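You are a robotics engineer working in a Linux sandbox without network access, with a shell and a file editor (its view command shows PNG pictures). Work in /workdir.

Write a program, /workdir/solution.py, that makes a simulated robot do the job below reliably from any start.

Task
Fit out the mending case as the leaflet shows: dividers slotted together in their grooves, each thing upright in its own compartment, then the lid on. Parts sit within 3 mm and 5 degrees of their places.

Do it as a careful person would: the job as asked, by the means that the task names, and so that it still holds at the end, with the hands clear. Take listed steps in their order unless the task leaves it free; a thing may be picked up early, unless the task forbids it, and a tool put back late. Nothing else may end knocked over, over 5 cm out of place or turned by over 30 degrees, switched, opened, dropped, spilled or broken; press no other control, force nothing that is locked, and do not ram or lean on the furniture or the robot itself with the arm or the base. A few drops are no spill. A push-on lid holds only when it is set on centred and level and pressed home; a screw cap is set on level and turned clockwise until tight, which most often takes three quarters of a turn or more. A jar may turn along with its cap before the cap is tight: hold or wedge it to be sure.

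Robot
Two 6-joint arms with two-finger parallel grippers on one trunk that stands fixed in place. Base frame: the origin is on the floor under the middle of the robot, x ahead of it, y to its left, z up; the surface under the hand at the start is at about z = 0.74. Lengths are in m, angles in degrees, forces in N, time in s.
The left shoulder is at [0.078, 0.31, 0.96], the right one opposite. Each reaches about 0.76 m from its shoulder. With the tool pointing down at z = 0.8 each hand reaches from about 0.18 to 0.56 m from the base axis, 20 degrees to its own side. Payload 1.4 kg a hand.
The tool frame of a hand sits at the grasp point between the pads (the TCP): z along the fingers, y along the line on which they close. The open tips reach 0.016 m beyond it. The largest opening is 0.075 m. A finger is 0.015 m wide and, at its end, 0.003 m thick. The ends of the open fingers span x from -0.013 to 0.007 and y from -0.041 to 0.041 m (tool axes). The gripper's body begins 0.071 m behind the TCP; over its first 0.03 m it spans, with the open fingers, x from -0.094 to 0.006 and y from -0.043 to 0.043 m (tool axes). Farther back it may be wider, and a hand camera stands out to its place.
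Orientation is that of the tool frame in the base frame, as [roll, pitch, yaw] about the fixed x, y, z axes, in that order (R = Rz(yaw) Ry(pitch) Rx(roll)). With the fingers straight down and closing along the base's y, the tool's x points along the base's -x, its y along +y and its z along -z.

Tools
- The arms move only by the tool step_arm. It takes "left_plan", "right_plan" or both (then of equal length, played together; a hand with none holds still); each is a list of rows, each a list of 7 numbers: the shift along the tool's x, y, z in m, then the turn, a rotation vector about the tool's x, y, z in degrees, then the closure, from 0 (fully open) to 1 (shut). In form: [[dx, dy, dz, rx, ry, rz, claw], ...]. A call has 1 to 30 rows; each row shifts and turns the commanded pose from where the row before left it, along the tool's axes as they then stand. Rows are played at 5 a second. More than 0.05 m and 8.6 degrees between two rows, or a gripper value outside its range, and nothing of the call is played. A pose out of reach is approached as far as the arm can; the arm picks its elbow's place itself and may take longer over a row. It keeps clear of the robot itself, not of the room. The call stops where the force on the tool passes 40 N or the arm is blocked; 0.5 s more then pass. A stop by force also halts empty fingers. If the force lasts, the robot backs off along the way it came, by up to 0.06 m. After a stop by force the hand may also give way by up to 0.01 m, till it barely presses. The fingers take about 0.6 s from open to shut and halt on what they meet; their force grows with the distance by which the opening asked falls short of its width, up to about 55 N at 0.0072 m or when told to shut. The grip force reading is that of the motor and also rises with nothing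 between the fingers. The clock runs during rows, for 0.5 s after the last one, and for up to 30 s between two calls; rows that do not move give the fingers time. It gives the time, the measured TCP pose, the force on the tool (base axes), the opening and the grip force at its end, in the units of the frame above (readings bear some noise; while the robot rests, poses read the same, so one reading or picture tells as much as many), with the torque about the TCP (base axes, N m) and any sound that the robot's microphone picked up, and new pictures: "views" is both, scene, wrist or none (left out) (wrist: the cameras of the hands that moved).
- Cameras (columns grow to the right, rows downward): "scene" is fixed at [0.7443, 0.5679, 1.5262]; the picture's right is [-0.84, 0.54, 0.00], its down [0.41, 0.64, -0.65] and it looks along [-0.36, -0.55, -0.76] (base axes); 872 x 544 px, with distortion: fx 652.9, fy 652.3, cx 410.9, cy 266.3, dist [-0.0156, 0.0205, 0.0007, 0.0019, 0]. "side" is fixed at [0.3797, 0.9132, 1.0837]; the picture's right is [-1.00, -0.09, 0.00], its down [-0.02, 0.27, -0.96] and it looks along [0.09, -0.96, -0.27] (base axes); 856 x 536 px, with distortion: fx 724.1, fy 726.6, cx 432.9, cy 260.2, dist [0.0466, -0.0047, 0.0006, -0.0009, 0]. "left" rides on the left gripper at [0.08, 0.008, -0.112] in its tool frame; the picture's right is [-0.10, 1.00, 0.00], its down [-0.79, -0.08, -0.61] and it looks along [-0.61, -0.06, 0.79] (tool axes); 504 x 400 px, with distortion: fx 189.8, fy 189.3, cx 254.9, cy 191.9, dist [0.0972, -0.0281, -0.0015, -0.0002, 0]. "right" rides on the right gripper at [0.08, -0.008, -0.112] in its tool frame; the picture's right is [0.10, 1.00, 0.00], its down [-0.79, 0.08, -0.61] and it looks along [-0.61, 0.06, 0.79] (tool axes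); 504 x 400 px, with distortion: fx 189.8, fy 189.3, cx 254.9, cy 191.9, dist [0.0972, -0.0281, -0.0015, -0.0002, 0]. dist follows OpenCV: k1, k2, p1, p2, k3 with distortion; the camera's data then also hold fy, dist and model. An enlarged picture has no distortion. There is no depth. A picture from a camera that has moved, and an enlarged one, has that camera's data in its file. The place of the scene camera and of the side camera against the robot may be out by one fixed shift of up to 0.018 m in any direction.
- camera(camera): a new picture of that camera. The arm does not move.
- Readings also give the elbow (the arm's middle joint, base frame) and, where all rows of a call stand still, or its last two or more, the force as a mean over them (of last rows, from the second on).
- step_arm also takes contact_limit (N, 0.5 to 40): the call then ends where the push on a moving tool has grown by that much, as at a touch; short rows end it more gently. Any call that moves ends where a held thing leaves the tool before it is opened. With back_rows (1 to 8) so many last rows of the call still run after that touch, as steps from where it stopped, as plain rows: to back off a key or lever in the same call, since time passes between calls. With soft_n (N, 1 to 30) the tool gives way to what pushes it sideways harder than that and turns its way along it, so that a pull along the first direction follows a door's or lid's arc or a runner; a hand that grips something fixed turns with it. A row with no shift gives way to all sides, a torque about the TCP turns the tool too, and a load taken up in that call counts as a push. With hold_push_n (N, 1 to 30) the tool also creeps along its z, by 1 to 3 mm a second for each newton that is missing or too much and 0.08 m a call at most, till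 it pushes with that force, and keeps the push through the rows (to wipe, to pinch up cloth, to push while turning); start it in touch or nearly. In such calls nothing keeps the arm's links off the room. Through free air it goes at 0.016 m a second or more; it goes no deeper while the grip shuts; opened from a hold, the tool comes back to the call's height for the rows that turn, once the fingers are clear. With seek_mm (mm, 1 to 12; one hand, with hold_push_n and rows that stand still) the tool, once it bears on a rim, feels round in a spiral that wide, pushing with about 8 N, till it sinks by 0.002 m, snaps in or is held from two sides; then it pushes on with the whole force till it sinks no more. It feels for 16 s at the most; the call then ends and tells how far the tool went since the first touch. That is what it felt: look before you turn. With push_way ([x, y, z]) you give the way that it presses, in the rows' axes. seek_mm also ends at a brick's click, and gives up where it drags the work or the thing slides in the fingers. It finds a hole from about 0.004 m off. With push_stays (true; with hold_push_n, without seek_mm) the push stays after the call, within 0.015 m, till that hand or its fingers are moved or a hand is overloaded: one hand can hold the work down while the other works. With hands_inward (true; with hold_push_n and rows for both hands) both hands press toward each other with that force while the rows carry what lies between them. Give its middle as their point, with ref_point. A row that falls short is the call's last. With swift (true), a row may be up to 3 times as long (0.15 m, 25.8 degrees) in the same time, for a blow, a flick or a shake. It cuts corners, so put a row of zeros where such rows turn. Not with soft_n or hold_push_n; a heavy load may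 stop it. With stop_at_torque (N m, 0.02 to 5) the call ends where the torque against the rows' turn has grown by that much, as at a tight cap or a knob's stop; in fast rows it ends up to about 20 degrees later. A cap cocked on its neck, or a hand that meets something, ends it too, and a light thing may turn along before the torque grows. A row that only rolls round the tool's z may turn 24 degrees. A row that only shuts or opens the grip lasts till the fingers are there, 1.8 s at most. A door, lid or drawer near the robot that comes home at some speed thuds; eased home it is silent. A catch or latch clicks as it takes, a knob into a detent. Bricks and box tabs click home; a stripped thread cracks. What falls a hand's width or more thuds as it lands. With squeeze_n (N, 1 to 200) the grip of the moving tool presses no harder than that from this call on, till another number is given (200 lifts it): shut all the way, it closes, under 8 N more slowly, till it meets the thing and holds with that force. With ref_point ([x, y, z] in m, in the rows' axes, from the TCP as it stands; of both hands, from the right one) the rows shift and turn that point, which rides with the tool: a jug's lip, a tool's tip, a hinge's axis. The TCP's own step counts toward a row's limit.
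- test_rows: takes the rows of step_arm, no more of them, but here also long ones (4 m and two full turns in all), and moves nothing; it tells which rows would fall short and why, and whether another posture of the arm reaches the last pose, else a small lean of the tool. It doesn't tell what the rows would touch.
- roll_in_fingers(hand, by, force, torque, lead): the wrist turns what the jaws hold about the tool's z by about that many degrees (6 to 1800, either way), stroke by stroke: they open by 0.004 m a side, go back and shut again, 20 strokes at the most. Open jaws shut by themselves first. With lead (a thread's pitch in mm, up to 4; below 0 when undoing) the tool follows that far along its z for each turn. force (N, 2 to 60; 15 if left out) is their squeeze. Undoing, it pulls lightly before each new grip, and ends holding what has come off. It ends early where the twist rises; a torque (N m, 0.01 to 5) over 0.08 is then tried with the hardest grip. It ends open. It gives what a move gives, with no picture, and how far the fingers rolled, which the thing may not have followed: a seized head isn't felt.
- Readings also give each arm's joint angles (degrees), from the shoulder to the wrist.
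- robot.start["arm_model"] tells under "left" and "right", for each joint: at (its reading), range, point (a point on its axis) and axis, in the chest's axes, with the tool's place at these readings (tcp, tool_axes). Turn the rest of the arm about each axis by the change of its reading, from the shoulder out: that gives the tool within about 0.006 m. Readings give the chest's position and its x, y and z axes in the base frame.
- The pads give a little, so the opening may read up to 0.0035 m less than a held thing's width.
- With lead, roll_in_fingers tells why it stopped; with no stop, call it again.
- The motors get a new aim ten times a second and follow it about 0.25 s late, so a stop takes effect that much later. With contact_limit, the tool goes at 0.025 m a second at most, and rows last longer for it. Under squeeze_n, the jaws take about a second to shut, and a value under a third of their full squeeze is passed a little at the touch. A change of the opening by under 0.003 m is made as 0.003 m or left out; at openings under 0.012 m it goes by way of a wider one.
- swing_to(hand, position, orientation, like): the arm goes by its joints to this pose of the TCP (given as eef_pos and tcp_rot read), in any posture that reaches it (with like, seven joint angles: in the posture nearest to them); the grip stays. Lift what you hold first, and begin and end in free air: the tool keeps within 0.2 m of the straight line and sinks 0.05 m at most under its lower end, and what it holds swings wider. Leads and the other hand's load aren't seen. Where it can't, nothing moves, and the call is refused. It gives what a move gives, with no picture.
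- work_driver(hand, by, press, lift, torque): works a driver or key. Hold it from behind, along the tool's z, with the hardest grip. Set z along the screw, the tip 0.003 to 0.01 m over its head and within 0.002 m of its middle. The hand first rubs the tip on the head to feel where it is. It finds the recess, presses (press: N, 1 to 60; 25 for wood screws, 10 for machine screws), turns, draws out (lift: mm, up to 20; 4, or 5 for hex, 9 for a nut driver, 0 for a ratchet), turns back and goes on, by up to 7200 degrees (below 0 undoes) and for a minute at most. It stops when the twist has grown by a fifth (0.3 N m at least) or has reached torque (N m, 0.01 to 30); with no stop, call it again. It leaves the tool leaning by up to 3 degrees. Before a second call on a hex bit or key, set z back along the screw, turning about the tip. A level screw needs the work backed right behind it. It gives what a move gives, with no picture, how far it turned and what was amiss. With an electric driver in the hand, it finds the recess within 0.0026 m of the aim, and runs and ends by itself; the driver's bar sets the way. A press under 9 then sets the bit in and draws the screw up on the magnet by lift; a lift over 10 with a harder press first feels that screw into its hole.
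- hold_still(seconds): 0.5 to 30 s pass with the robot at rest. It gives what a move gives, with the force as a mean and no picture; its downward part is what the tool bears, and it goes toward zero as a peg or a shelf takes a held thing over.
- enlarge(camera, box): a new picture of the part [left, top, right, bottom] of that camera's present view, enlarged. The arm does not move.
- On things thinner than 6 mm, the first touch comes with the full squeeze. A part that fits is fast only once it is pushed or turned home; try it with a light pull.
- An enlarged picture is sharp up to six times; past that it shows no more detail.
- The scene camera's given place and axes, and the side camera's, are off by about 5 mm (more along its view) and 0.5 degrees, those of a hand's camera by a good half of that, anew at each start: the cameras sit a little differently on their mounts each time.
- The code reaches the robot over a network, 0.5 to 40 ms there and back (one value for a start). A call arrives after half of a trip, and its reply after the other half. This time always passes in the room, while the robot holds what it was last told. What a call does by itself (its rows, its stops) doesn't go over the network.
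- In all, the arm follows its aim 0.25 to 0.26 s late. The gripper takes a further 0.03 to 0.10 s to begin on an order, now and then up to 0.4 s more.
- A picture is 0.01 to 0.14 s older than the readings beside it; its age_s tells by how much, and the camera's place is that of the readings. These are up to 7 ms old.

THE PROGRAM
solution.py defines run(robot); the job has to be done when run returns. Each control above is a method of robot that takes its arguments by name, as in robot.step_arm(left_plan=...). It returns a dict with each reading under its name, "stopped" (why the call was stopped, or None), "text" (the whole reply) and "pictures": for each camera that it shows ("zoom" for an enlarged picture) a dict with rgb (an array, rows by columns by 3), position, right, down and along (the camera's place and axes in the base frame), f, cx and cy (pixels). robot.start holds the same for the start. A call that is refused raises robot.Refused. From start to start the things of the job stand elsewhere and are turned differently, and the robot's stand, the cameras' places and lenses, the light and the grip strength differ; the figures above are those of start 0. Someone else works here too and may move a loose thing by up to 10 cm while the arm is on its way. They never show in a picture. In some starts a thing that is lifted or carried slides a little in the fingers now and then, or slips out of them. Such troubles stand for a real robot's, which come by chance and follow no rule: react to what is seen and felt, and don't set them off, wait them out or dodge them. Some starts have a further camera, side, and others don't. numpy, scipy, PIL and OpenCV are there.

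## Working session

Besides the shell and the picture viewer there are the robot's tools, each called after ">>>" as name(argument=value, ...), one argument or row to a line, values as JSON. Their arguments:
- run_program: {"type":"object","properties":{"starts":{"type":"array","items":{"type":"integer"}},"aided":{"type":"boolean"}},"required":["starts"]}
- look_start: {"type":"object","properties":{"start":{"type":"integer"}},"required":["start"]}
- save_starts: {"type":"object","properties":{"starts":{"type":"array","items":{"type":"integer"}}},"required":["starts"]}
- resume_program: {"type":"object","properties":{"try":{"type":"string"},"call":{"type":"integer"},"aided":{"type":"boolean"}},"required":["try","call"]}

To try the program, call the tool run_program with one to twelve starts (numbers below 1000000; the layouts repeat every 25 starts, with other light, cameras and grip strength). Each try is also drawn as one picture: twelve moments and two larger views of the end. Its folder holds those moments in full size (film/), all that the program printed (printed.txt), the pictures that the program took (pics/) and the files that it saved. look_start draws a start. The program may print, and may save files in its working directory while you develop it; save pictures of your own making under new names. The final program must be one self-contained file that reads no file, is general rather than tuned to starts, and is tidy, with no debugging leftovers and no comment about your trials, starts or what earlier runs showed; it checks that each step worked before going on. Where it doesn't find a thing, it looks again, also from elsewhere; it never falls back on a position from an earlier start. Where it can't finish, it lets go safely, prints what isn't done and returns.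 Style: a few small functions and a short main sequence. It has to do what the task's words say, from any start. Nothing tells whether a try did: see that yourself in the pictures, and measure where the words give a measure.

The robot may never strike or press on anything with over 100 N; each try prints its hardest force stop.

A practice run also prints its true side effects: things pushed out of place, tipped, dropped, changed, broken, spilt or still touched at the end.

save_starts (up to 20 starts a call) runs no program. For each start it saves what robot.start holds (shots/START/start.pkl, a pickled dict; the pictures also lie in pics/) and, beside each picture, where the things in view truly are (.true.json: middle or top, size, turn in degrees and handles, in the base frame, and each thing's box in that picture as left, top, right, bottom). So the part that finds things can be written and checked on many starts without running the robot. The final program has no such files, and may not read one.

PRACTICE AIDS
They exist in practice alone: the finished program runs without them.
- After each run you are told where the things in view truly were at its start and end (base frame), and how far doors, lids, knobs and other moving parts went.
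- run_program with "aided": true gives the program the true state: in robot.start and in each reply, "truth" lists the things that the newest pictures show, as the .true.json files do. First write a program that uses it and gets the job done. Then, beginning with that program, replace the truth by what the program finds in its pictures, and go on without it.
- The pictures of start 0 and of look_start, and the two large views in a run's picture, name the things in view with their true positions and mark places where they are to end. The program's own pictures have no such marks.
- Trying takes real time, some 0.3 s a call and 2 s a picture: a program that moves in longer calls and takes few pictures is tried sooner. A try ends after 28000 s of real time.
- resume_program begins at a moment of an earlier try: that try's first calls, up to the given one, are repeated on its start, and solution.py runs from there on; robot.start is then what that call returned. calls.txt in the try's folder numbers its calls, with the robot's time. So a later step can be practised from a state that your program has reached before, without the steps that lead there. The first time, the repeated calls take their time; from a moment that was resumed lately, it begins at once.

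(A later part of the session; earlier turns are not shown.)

```bash
cd /workdir && cat dev/measure.py dev/ends.py; ls runs/043_start412 runs/043_start412/film; dev/py dev/measure.py <<'EOF'
412|496 79 -81|518 83 -81 474 76 -81 496 80 -171 489 127 -172 503 32 -171|528 156 537 110 543 62 551 16 484 150 492 104 499 55 507 9 442 145 448 97
413|504 36 -83|526 38 -83 482 33 -83 505 36 -173 499 83 -173 510 -12 -173|540 112 545 65 552 18 556 -31 496 107 502 60 506 12 513 -37 452 102 458 54
414|441 122 -80|463 126 -80 420 118 -80 441 122 -170 433 169 -170 449 75 -170|472 202 479 154 489 106 496 60 428 194 437 146 444 98 453 51 384 187 393 138
415|511 26 -94|533 24 -94 490 28 -94 512 26 176 515 74 176 508 -22 176|561 96 558 47 553 -2 549 -49 516 97 512 50 509 1 506 -46 473 101 470 53
416|412 149 -78|434 153 -78 391 144 -78 412 149 -168 402 196 -168 422 102 -168|439 228 451 182 461 135 469 88 397 219 406 172 417 124 428 78 355 209 365 163
417|525 29 -89|548 30 -88 504 29 -88 526 30 -178 524 78 -178 527 -18 -178|568 103 568 56 572 6 572 -43 522 103 524 54 525 6 527 -44 480 102 480 53
418|500 30 -91|522 30 -92 478 31 -91 501 30 179 502 78 179 499 -18 179|546 101 544 54 544 5 541 -44 503 102 501 54 500 6 499 -42 458 104 457 56
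419|515 24 -95|537 22 -95 493 26 -95 515 24 175 520 72 175 511 -23 175|566 92 561 44 558 -3 552 -52 522 97 518 48 512 -1 509 -48 479 100 474 52
420|497 74 -93|519 73 -93 475 75 -93 497 74 177 500 122 177 495 26 177|545 143 541 96 539 48 537 -1 501 146 499 98 497 49 493 2 457 147 455 101
421|488 55 -7|491 76 173 486 32 173 489 54 -97 441 60 -97 536 49 -97|423 106 470 102 517 94 565 90 417 64 466 57 511 52 559 46 412 20 461 15
422|411 152 6|409 174 -174 414 130 -174 412 152 -84 364 147 -84 459 157 -84|336 188 384 194 430 199 478 204 340 144 388 149 434 156 484 160 344 100 393 106
423|509 31 -95|531 29 -95 488 33 -95 510 31 175 514 79 175 505 -16 175|559 98 555 51 552 4 545 -45 517 103 512 55 507 8 503 -41 473 107 468 59
EOF
for k in 0 1 2; do dev/py dev/ends.py 043 $((4*k)) $((4*k+4)) view/e$k.png; done
```

```text
# end truth in mm: case x y yaw; 5 dividers x y yaw; 10 things x y
import sys,numpy as np
names='grey brown blue black red white green needle pin wax'.split()
cells=np.array([(x,y) for y in(44,0,-44) for x in(-72,-24,24,72)])[:10];div=np.array([(0,22),(0,-22),(0,0),(-48,0),(48,0)])
def fit(P,Q):
    p,q=P-P.mean(0),Q-Q.mean(0);return np.arctan2((p[:,0]*q[:,1]-p[:,1]*q[:,0]).sum(),(p*q).sum())
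for line in sys.stdin:
    if not line.strip(): continue
    s,c,d,t=[np.array(x.split(),float) for x in line.split('|')];d=d.reshape(5,3);t=t.reshape(10,2)
    best=None
    for flip in(0,180):
        a=np.radians(c[2]+flip);R=np.array([[np.cos(a),-np.sin(a)],[np.sin(a),np.cos(a)]])
        e=np.linalg.norm((t-c[:2])@R-cells,axis=1);f=np.linalg.norm(((d[:,:2]-c[:2])@R)[:,None]-div,axis=2).min(0)
        if best is None or e.max()<best[0].max(): best=e,f
    e,f=best;turn=np.abs((d[:,2]-c[2]+45)%90-45).max()
    print(int(s[0]),'things: worst %.1f mm (%s), mean %.1f; dividers: worst %.1f mm, %d deg'%(e.max(),names[e.argmax()],e.mean(),f.max(),turn))
# montage per run: the four last review pictures are the last zooms before the lid; then the last picture
import sys,glob,json,cv2,numpy as np,re
rows=[]
for d in sorted(glob.glob(f'/workdir/runs/{sys.argv[1]}_start*'))[int(sys.argv[2]):int(sys.argv[3])]:
    fs=sorted(f for f in glob.glob(d+'/pics/*.png'));kind=''.join(re.sub(r'.*_(\w).*',r'\1',f.split('/')[-1]) for f in fs)
    i=[m.start() for m in re.finditer('lzlzrzrz',kind)][-1]
    pick=[fs[i+3],fs[i+7],fs[-1]]
    ims=[]
    for f in pick:
        m=cv2.imread(f);k=min(520/m.shape[1],390/m.shape[0]);m=cv2.resize(m,None,fx=k,fy=k,interpolation=cv2.INTER_AREA);o=np.zeros((390,520,3),np.uint8);o[:m.shape[0],:m.shape[1]]=m[:390,:520];ims.append(o)
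    cv2.putText(ims[0],d.split('start')[1],(5,25),0,0.8,(0,0,255),2);rows.append(np.hstack(ims))
cv2.imwrite(sys.argv[4],np.vstack(rows))
runs/043_start412:
calls.txt
film
film.png
pics
printed.txt
solution.py

runs/043_start412/film:
00_0s.png
01_42s.png
02_71s.png
03_142s.png
04_184s.png
05_258s.png
06_329s.png
07_459s.png
08_569s.png
09_780s.png
10_918s.png
11_1059s.png
412 things: worst 1.9 mm (pin), mean 1.1; dividers: worst 1.0 mm, 1 deg
413 things: worst 1.6 mm (needle), mean 1.0; dividers: worst 1.1 mm, 0 deg
414 things: worst 2.1 mm (pin), mean 1.1; dividers: worst 0.7 mm, 0 deg
415 things: worst 1.7 mm (grey), mean 1.0; dividers: worst 1.1 mm, 0 deg
416 things: worst 1.6 mm (pin), mean 1.1; dividers: worst 0.7 mm, 0 deg
417 things: worst 2.7 mm (red), mean 1.7; dividers: worst 1.5 mm, 1 deg
418 things: worst 2.1 mm (black), mean 1.0; dividers: worst 1.2 mm, 1 deg
419 things: worst 1.6 mm (pin), mean 1.0; dividers: worst 0.8 mm, 0 deg
420 things: worst 1.6 mm (green), mean 0.9; dividers: worst 0.5 mm, 0 deg
421 things: worst 2.3 mm (wax), mean 1.1; dividers: worst 1.4 mm, 0 deg
422 things: worst 1.7 mm (green), mean 1.1; dividers: worst 1.0 mm, 0 deg
423 things: worst 1.7 mm (red), mean 1.0; dividers: worst 1.0 mm, 0 deg
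```

View /workdir/view/e0.png

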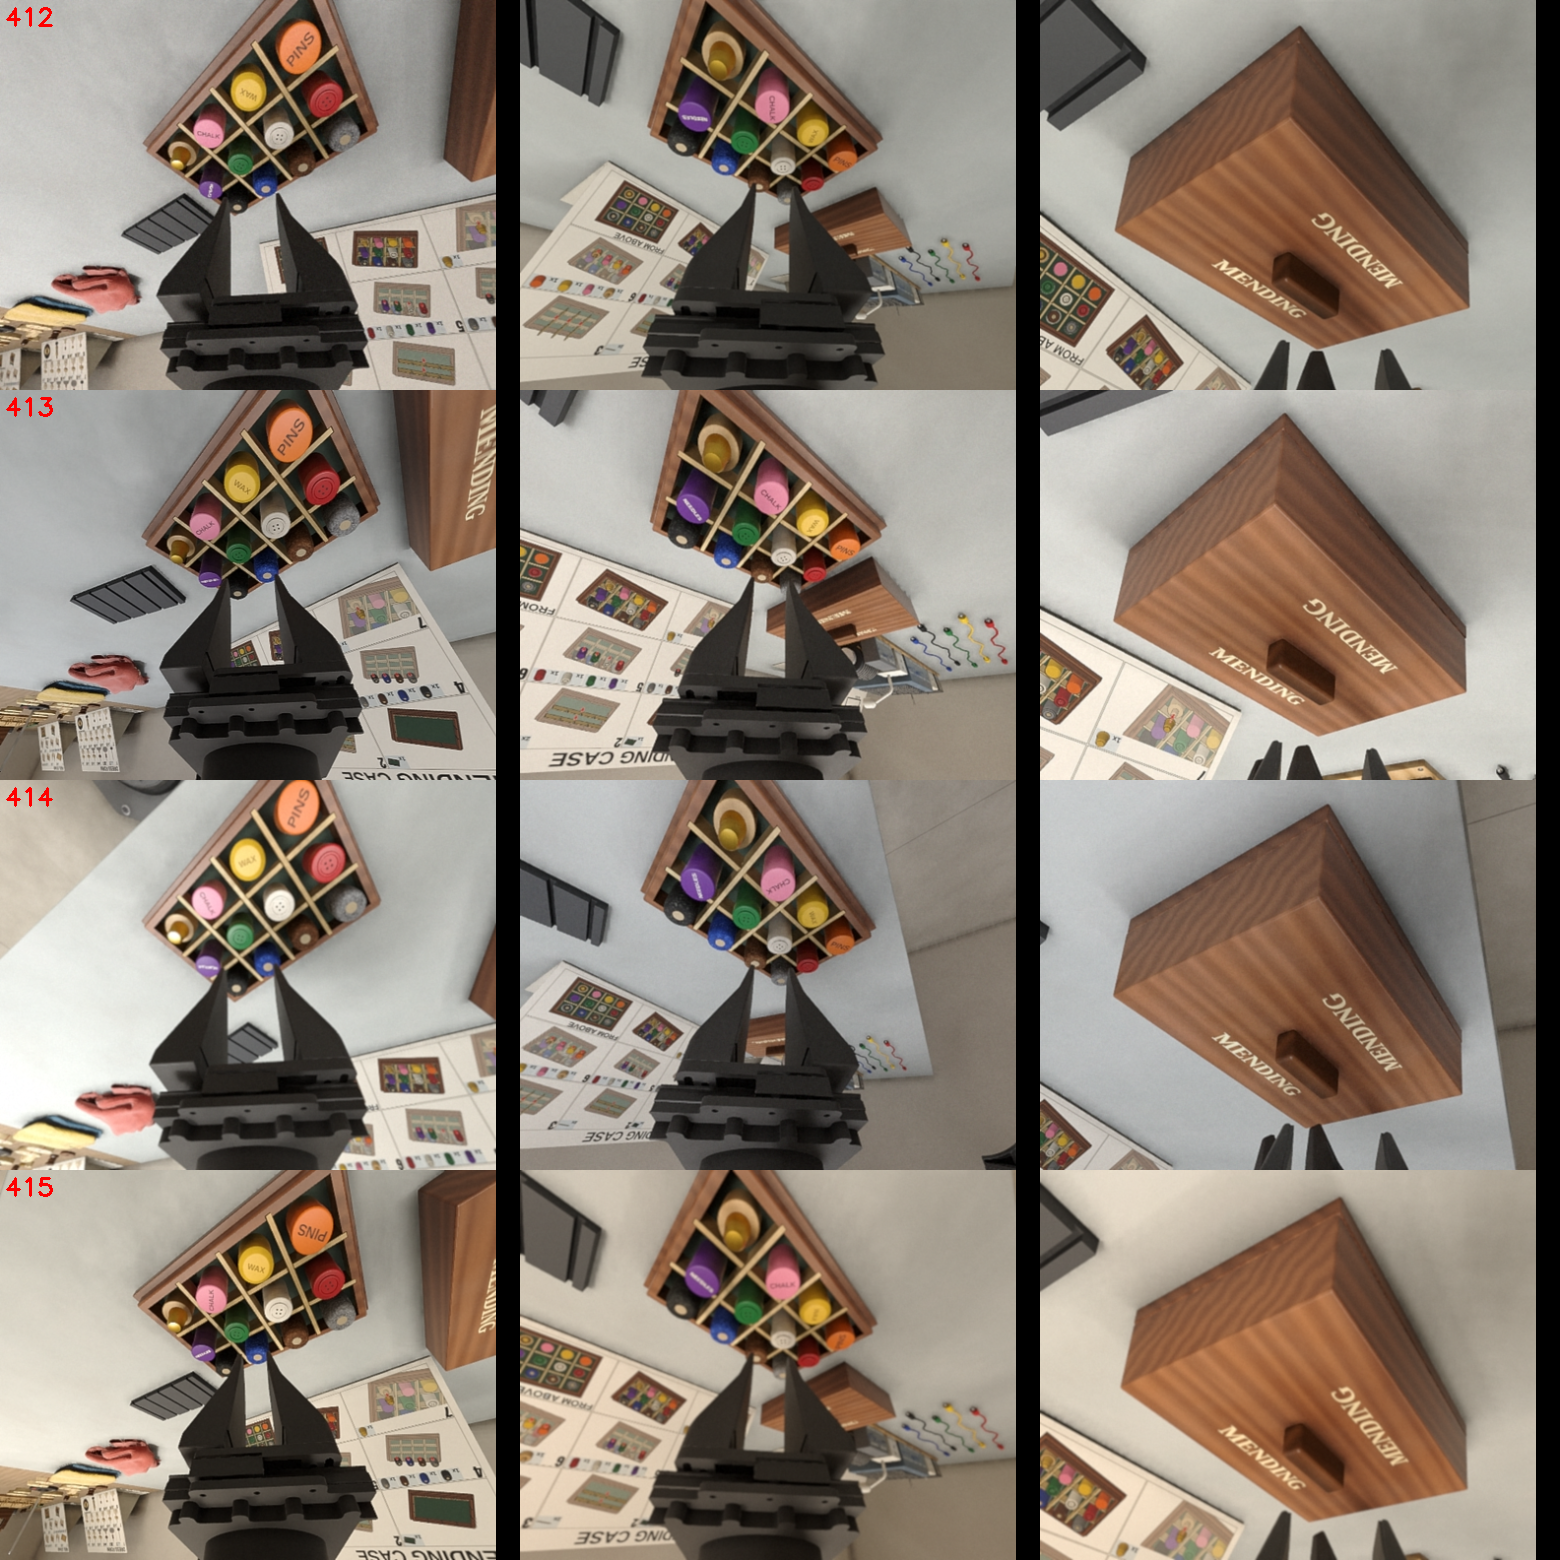

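View /workdir/view/e1.png

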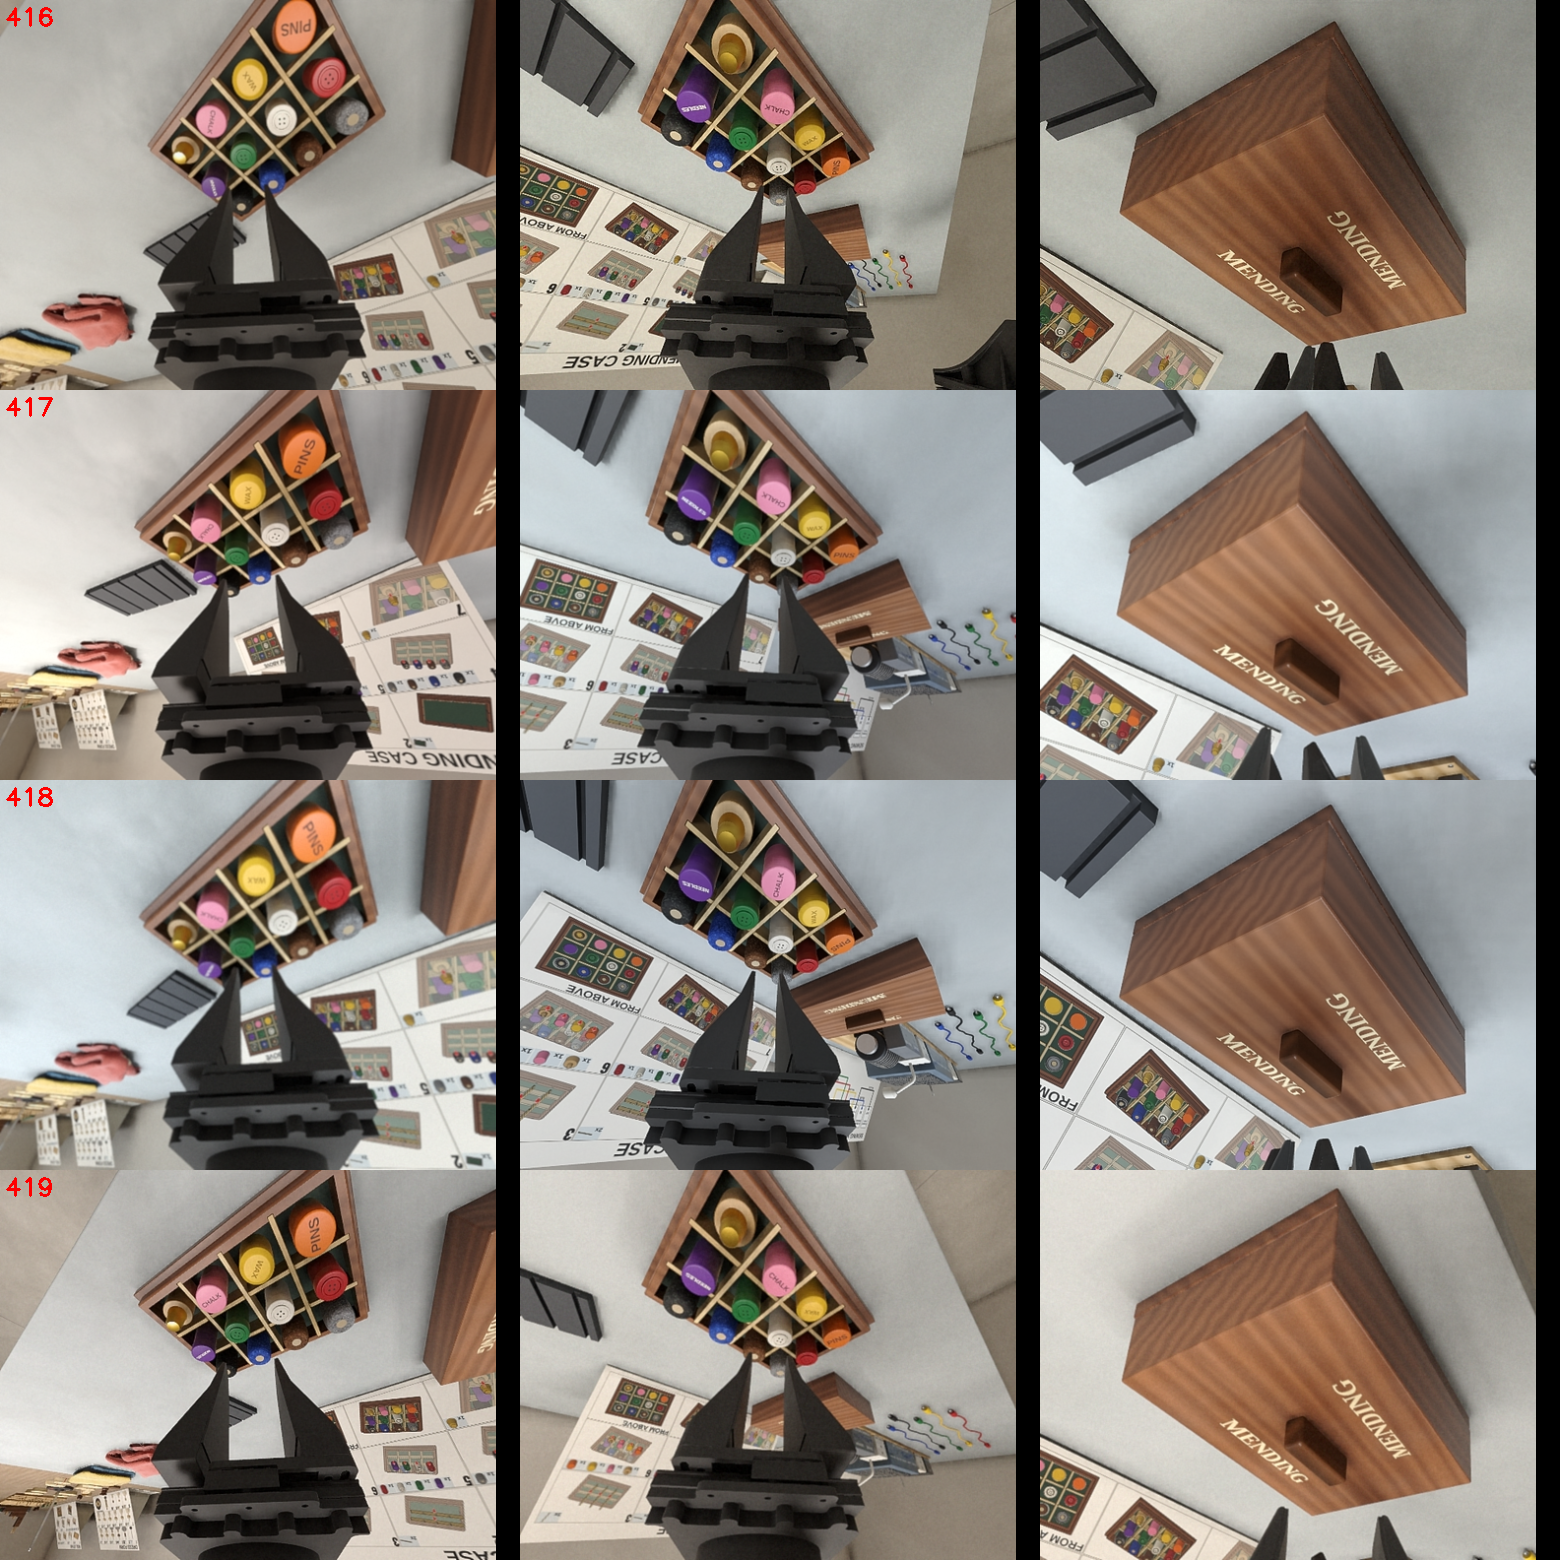

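View /workdir/view/e2.png

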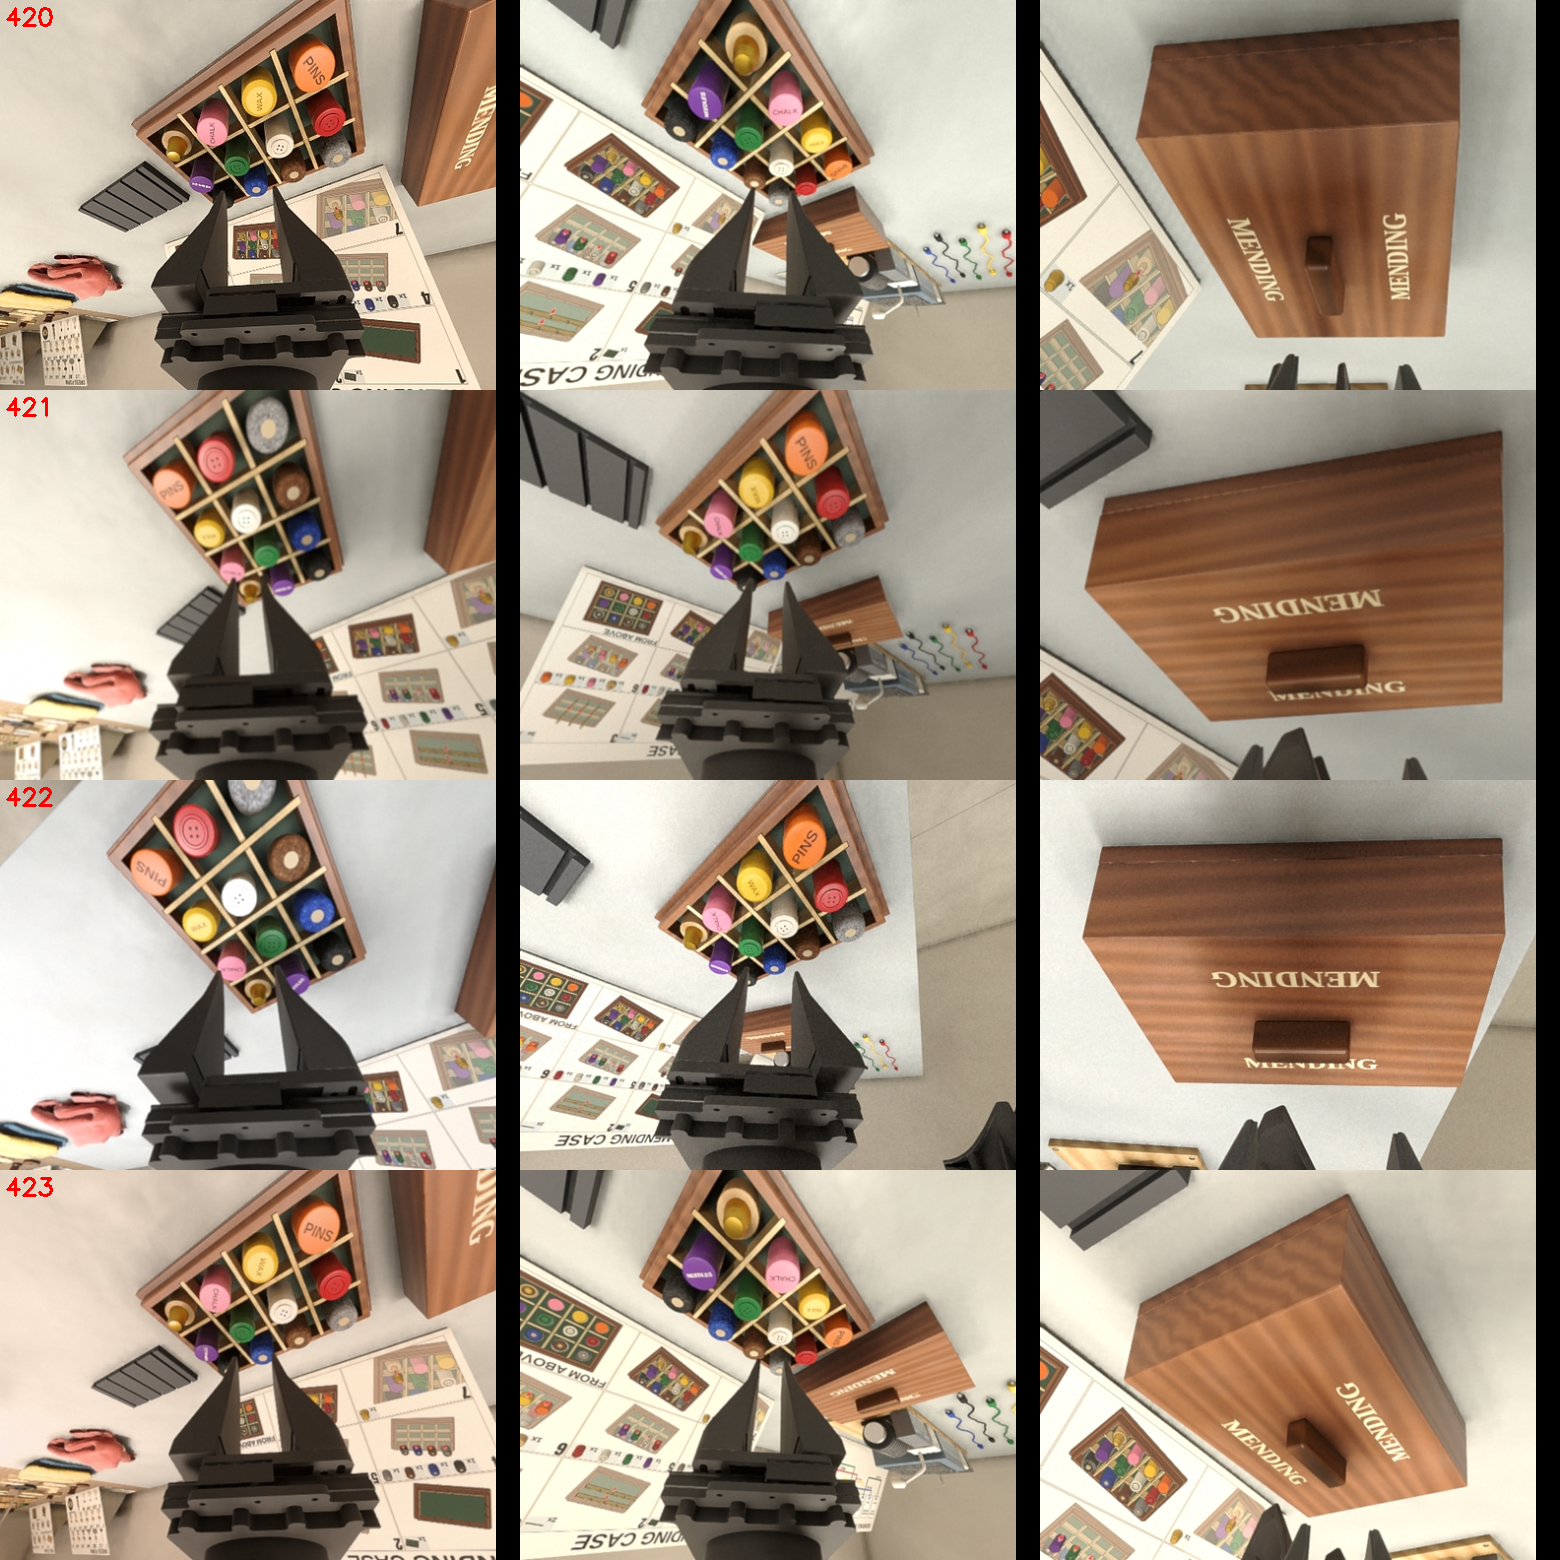

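```bash
cd /workdir && head -5 runs/043_start421/calls.txt | cut -c1-200; grep -il "thud\|left the tool\|stopped\|heard" runs/043_*/calls.txt; dev/py - <<'EOF'
import glob,re
for s in (421,422):
    fs=sorted(glob.glob(f'/workdir/runs/043_start{s}/pics/*.png'));print(s,len(fs),''.join(re.sub(r'.*_(\w).*',r'\1',f.split('/')[-1]) for f in fs))
    print([f.split('/')[-1] for f in sorted(glob.glob(f'/workdir/runs/043_start{s}/film/*'))])
EOF
```

```text
1 5.6 s step_arm
2 6.3 s swing_to
3 12.3 s step_arm
4 12.3 s camera
5 15.7 s step_arm
421 214 lrsslllllllllrrrrrrrrrlrrrrlllllllllrrrzrzrzrzrzrrrzrzrzrzrzrrrrzrzrzrzrzrzrrrzrzrzrrrzrzrzrzrzrzllllzllllzrrrrrzlllllrrrrlzlzrzrzllllzlzllllzllllzlzllllzrrrrrzrzrzllllzlzrrrrzrzrrrrzllllzrrrrzlzlzrzrzrzrrzllzzzzzz
['00_0s.png', '01_42s.png', '02_90s.png', '03_159s.png', '04_226s.png', '05_316s.png', '06_396s.png', '07_546s.png', '08_759s.png', '09_944s.png', '10_1106s.png', '11_1258s.png']
422 194 lrsslllllllllrrrrrrrrrlrrrlllllllrrrzrzrzrrrzrzrzrrrrzrzrzrrrzrzrzrzrzrrrzrzrzrzllllzllllzllllzlllllzrrrrzllllzrrrrrzrzllllzrrrrzllllzlzrrrrzllllzlllllzlzlzrzrzlllllrrrrlzlzrzrzlzlzrzrzllzzzzzzz
['00_0s.png', '01_41s.png', '02_69s.png', '03_140s.png', '04_203s.png', '05_284s.png', '06_350s.png', '07_483s.png', '08_672s.png', '09_877s.png', '10_974s.png', '11_1122s.png']
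```

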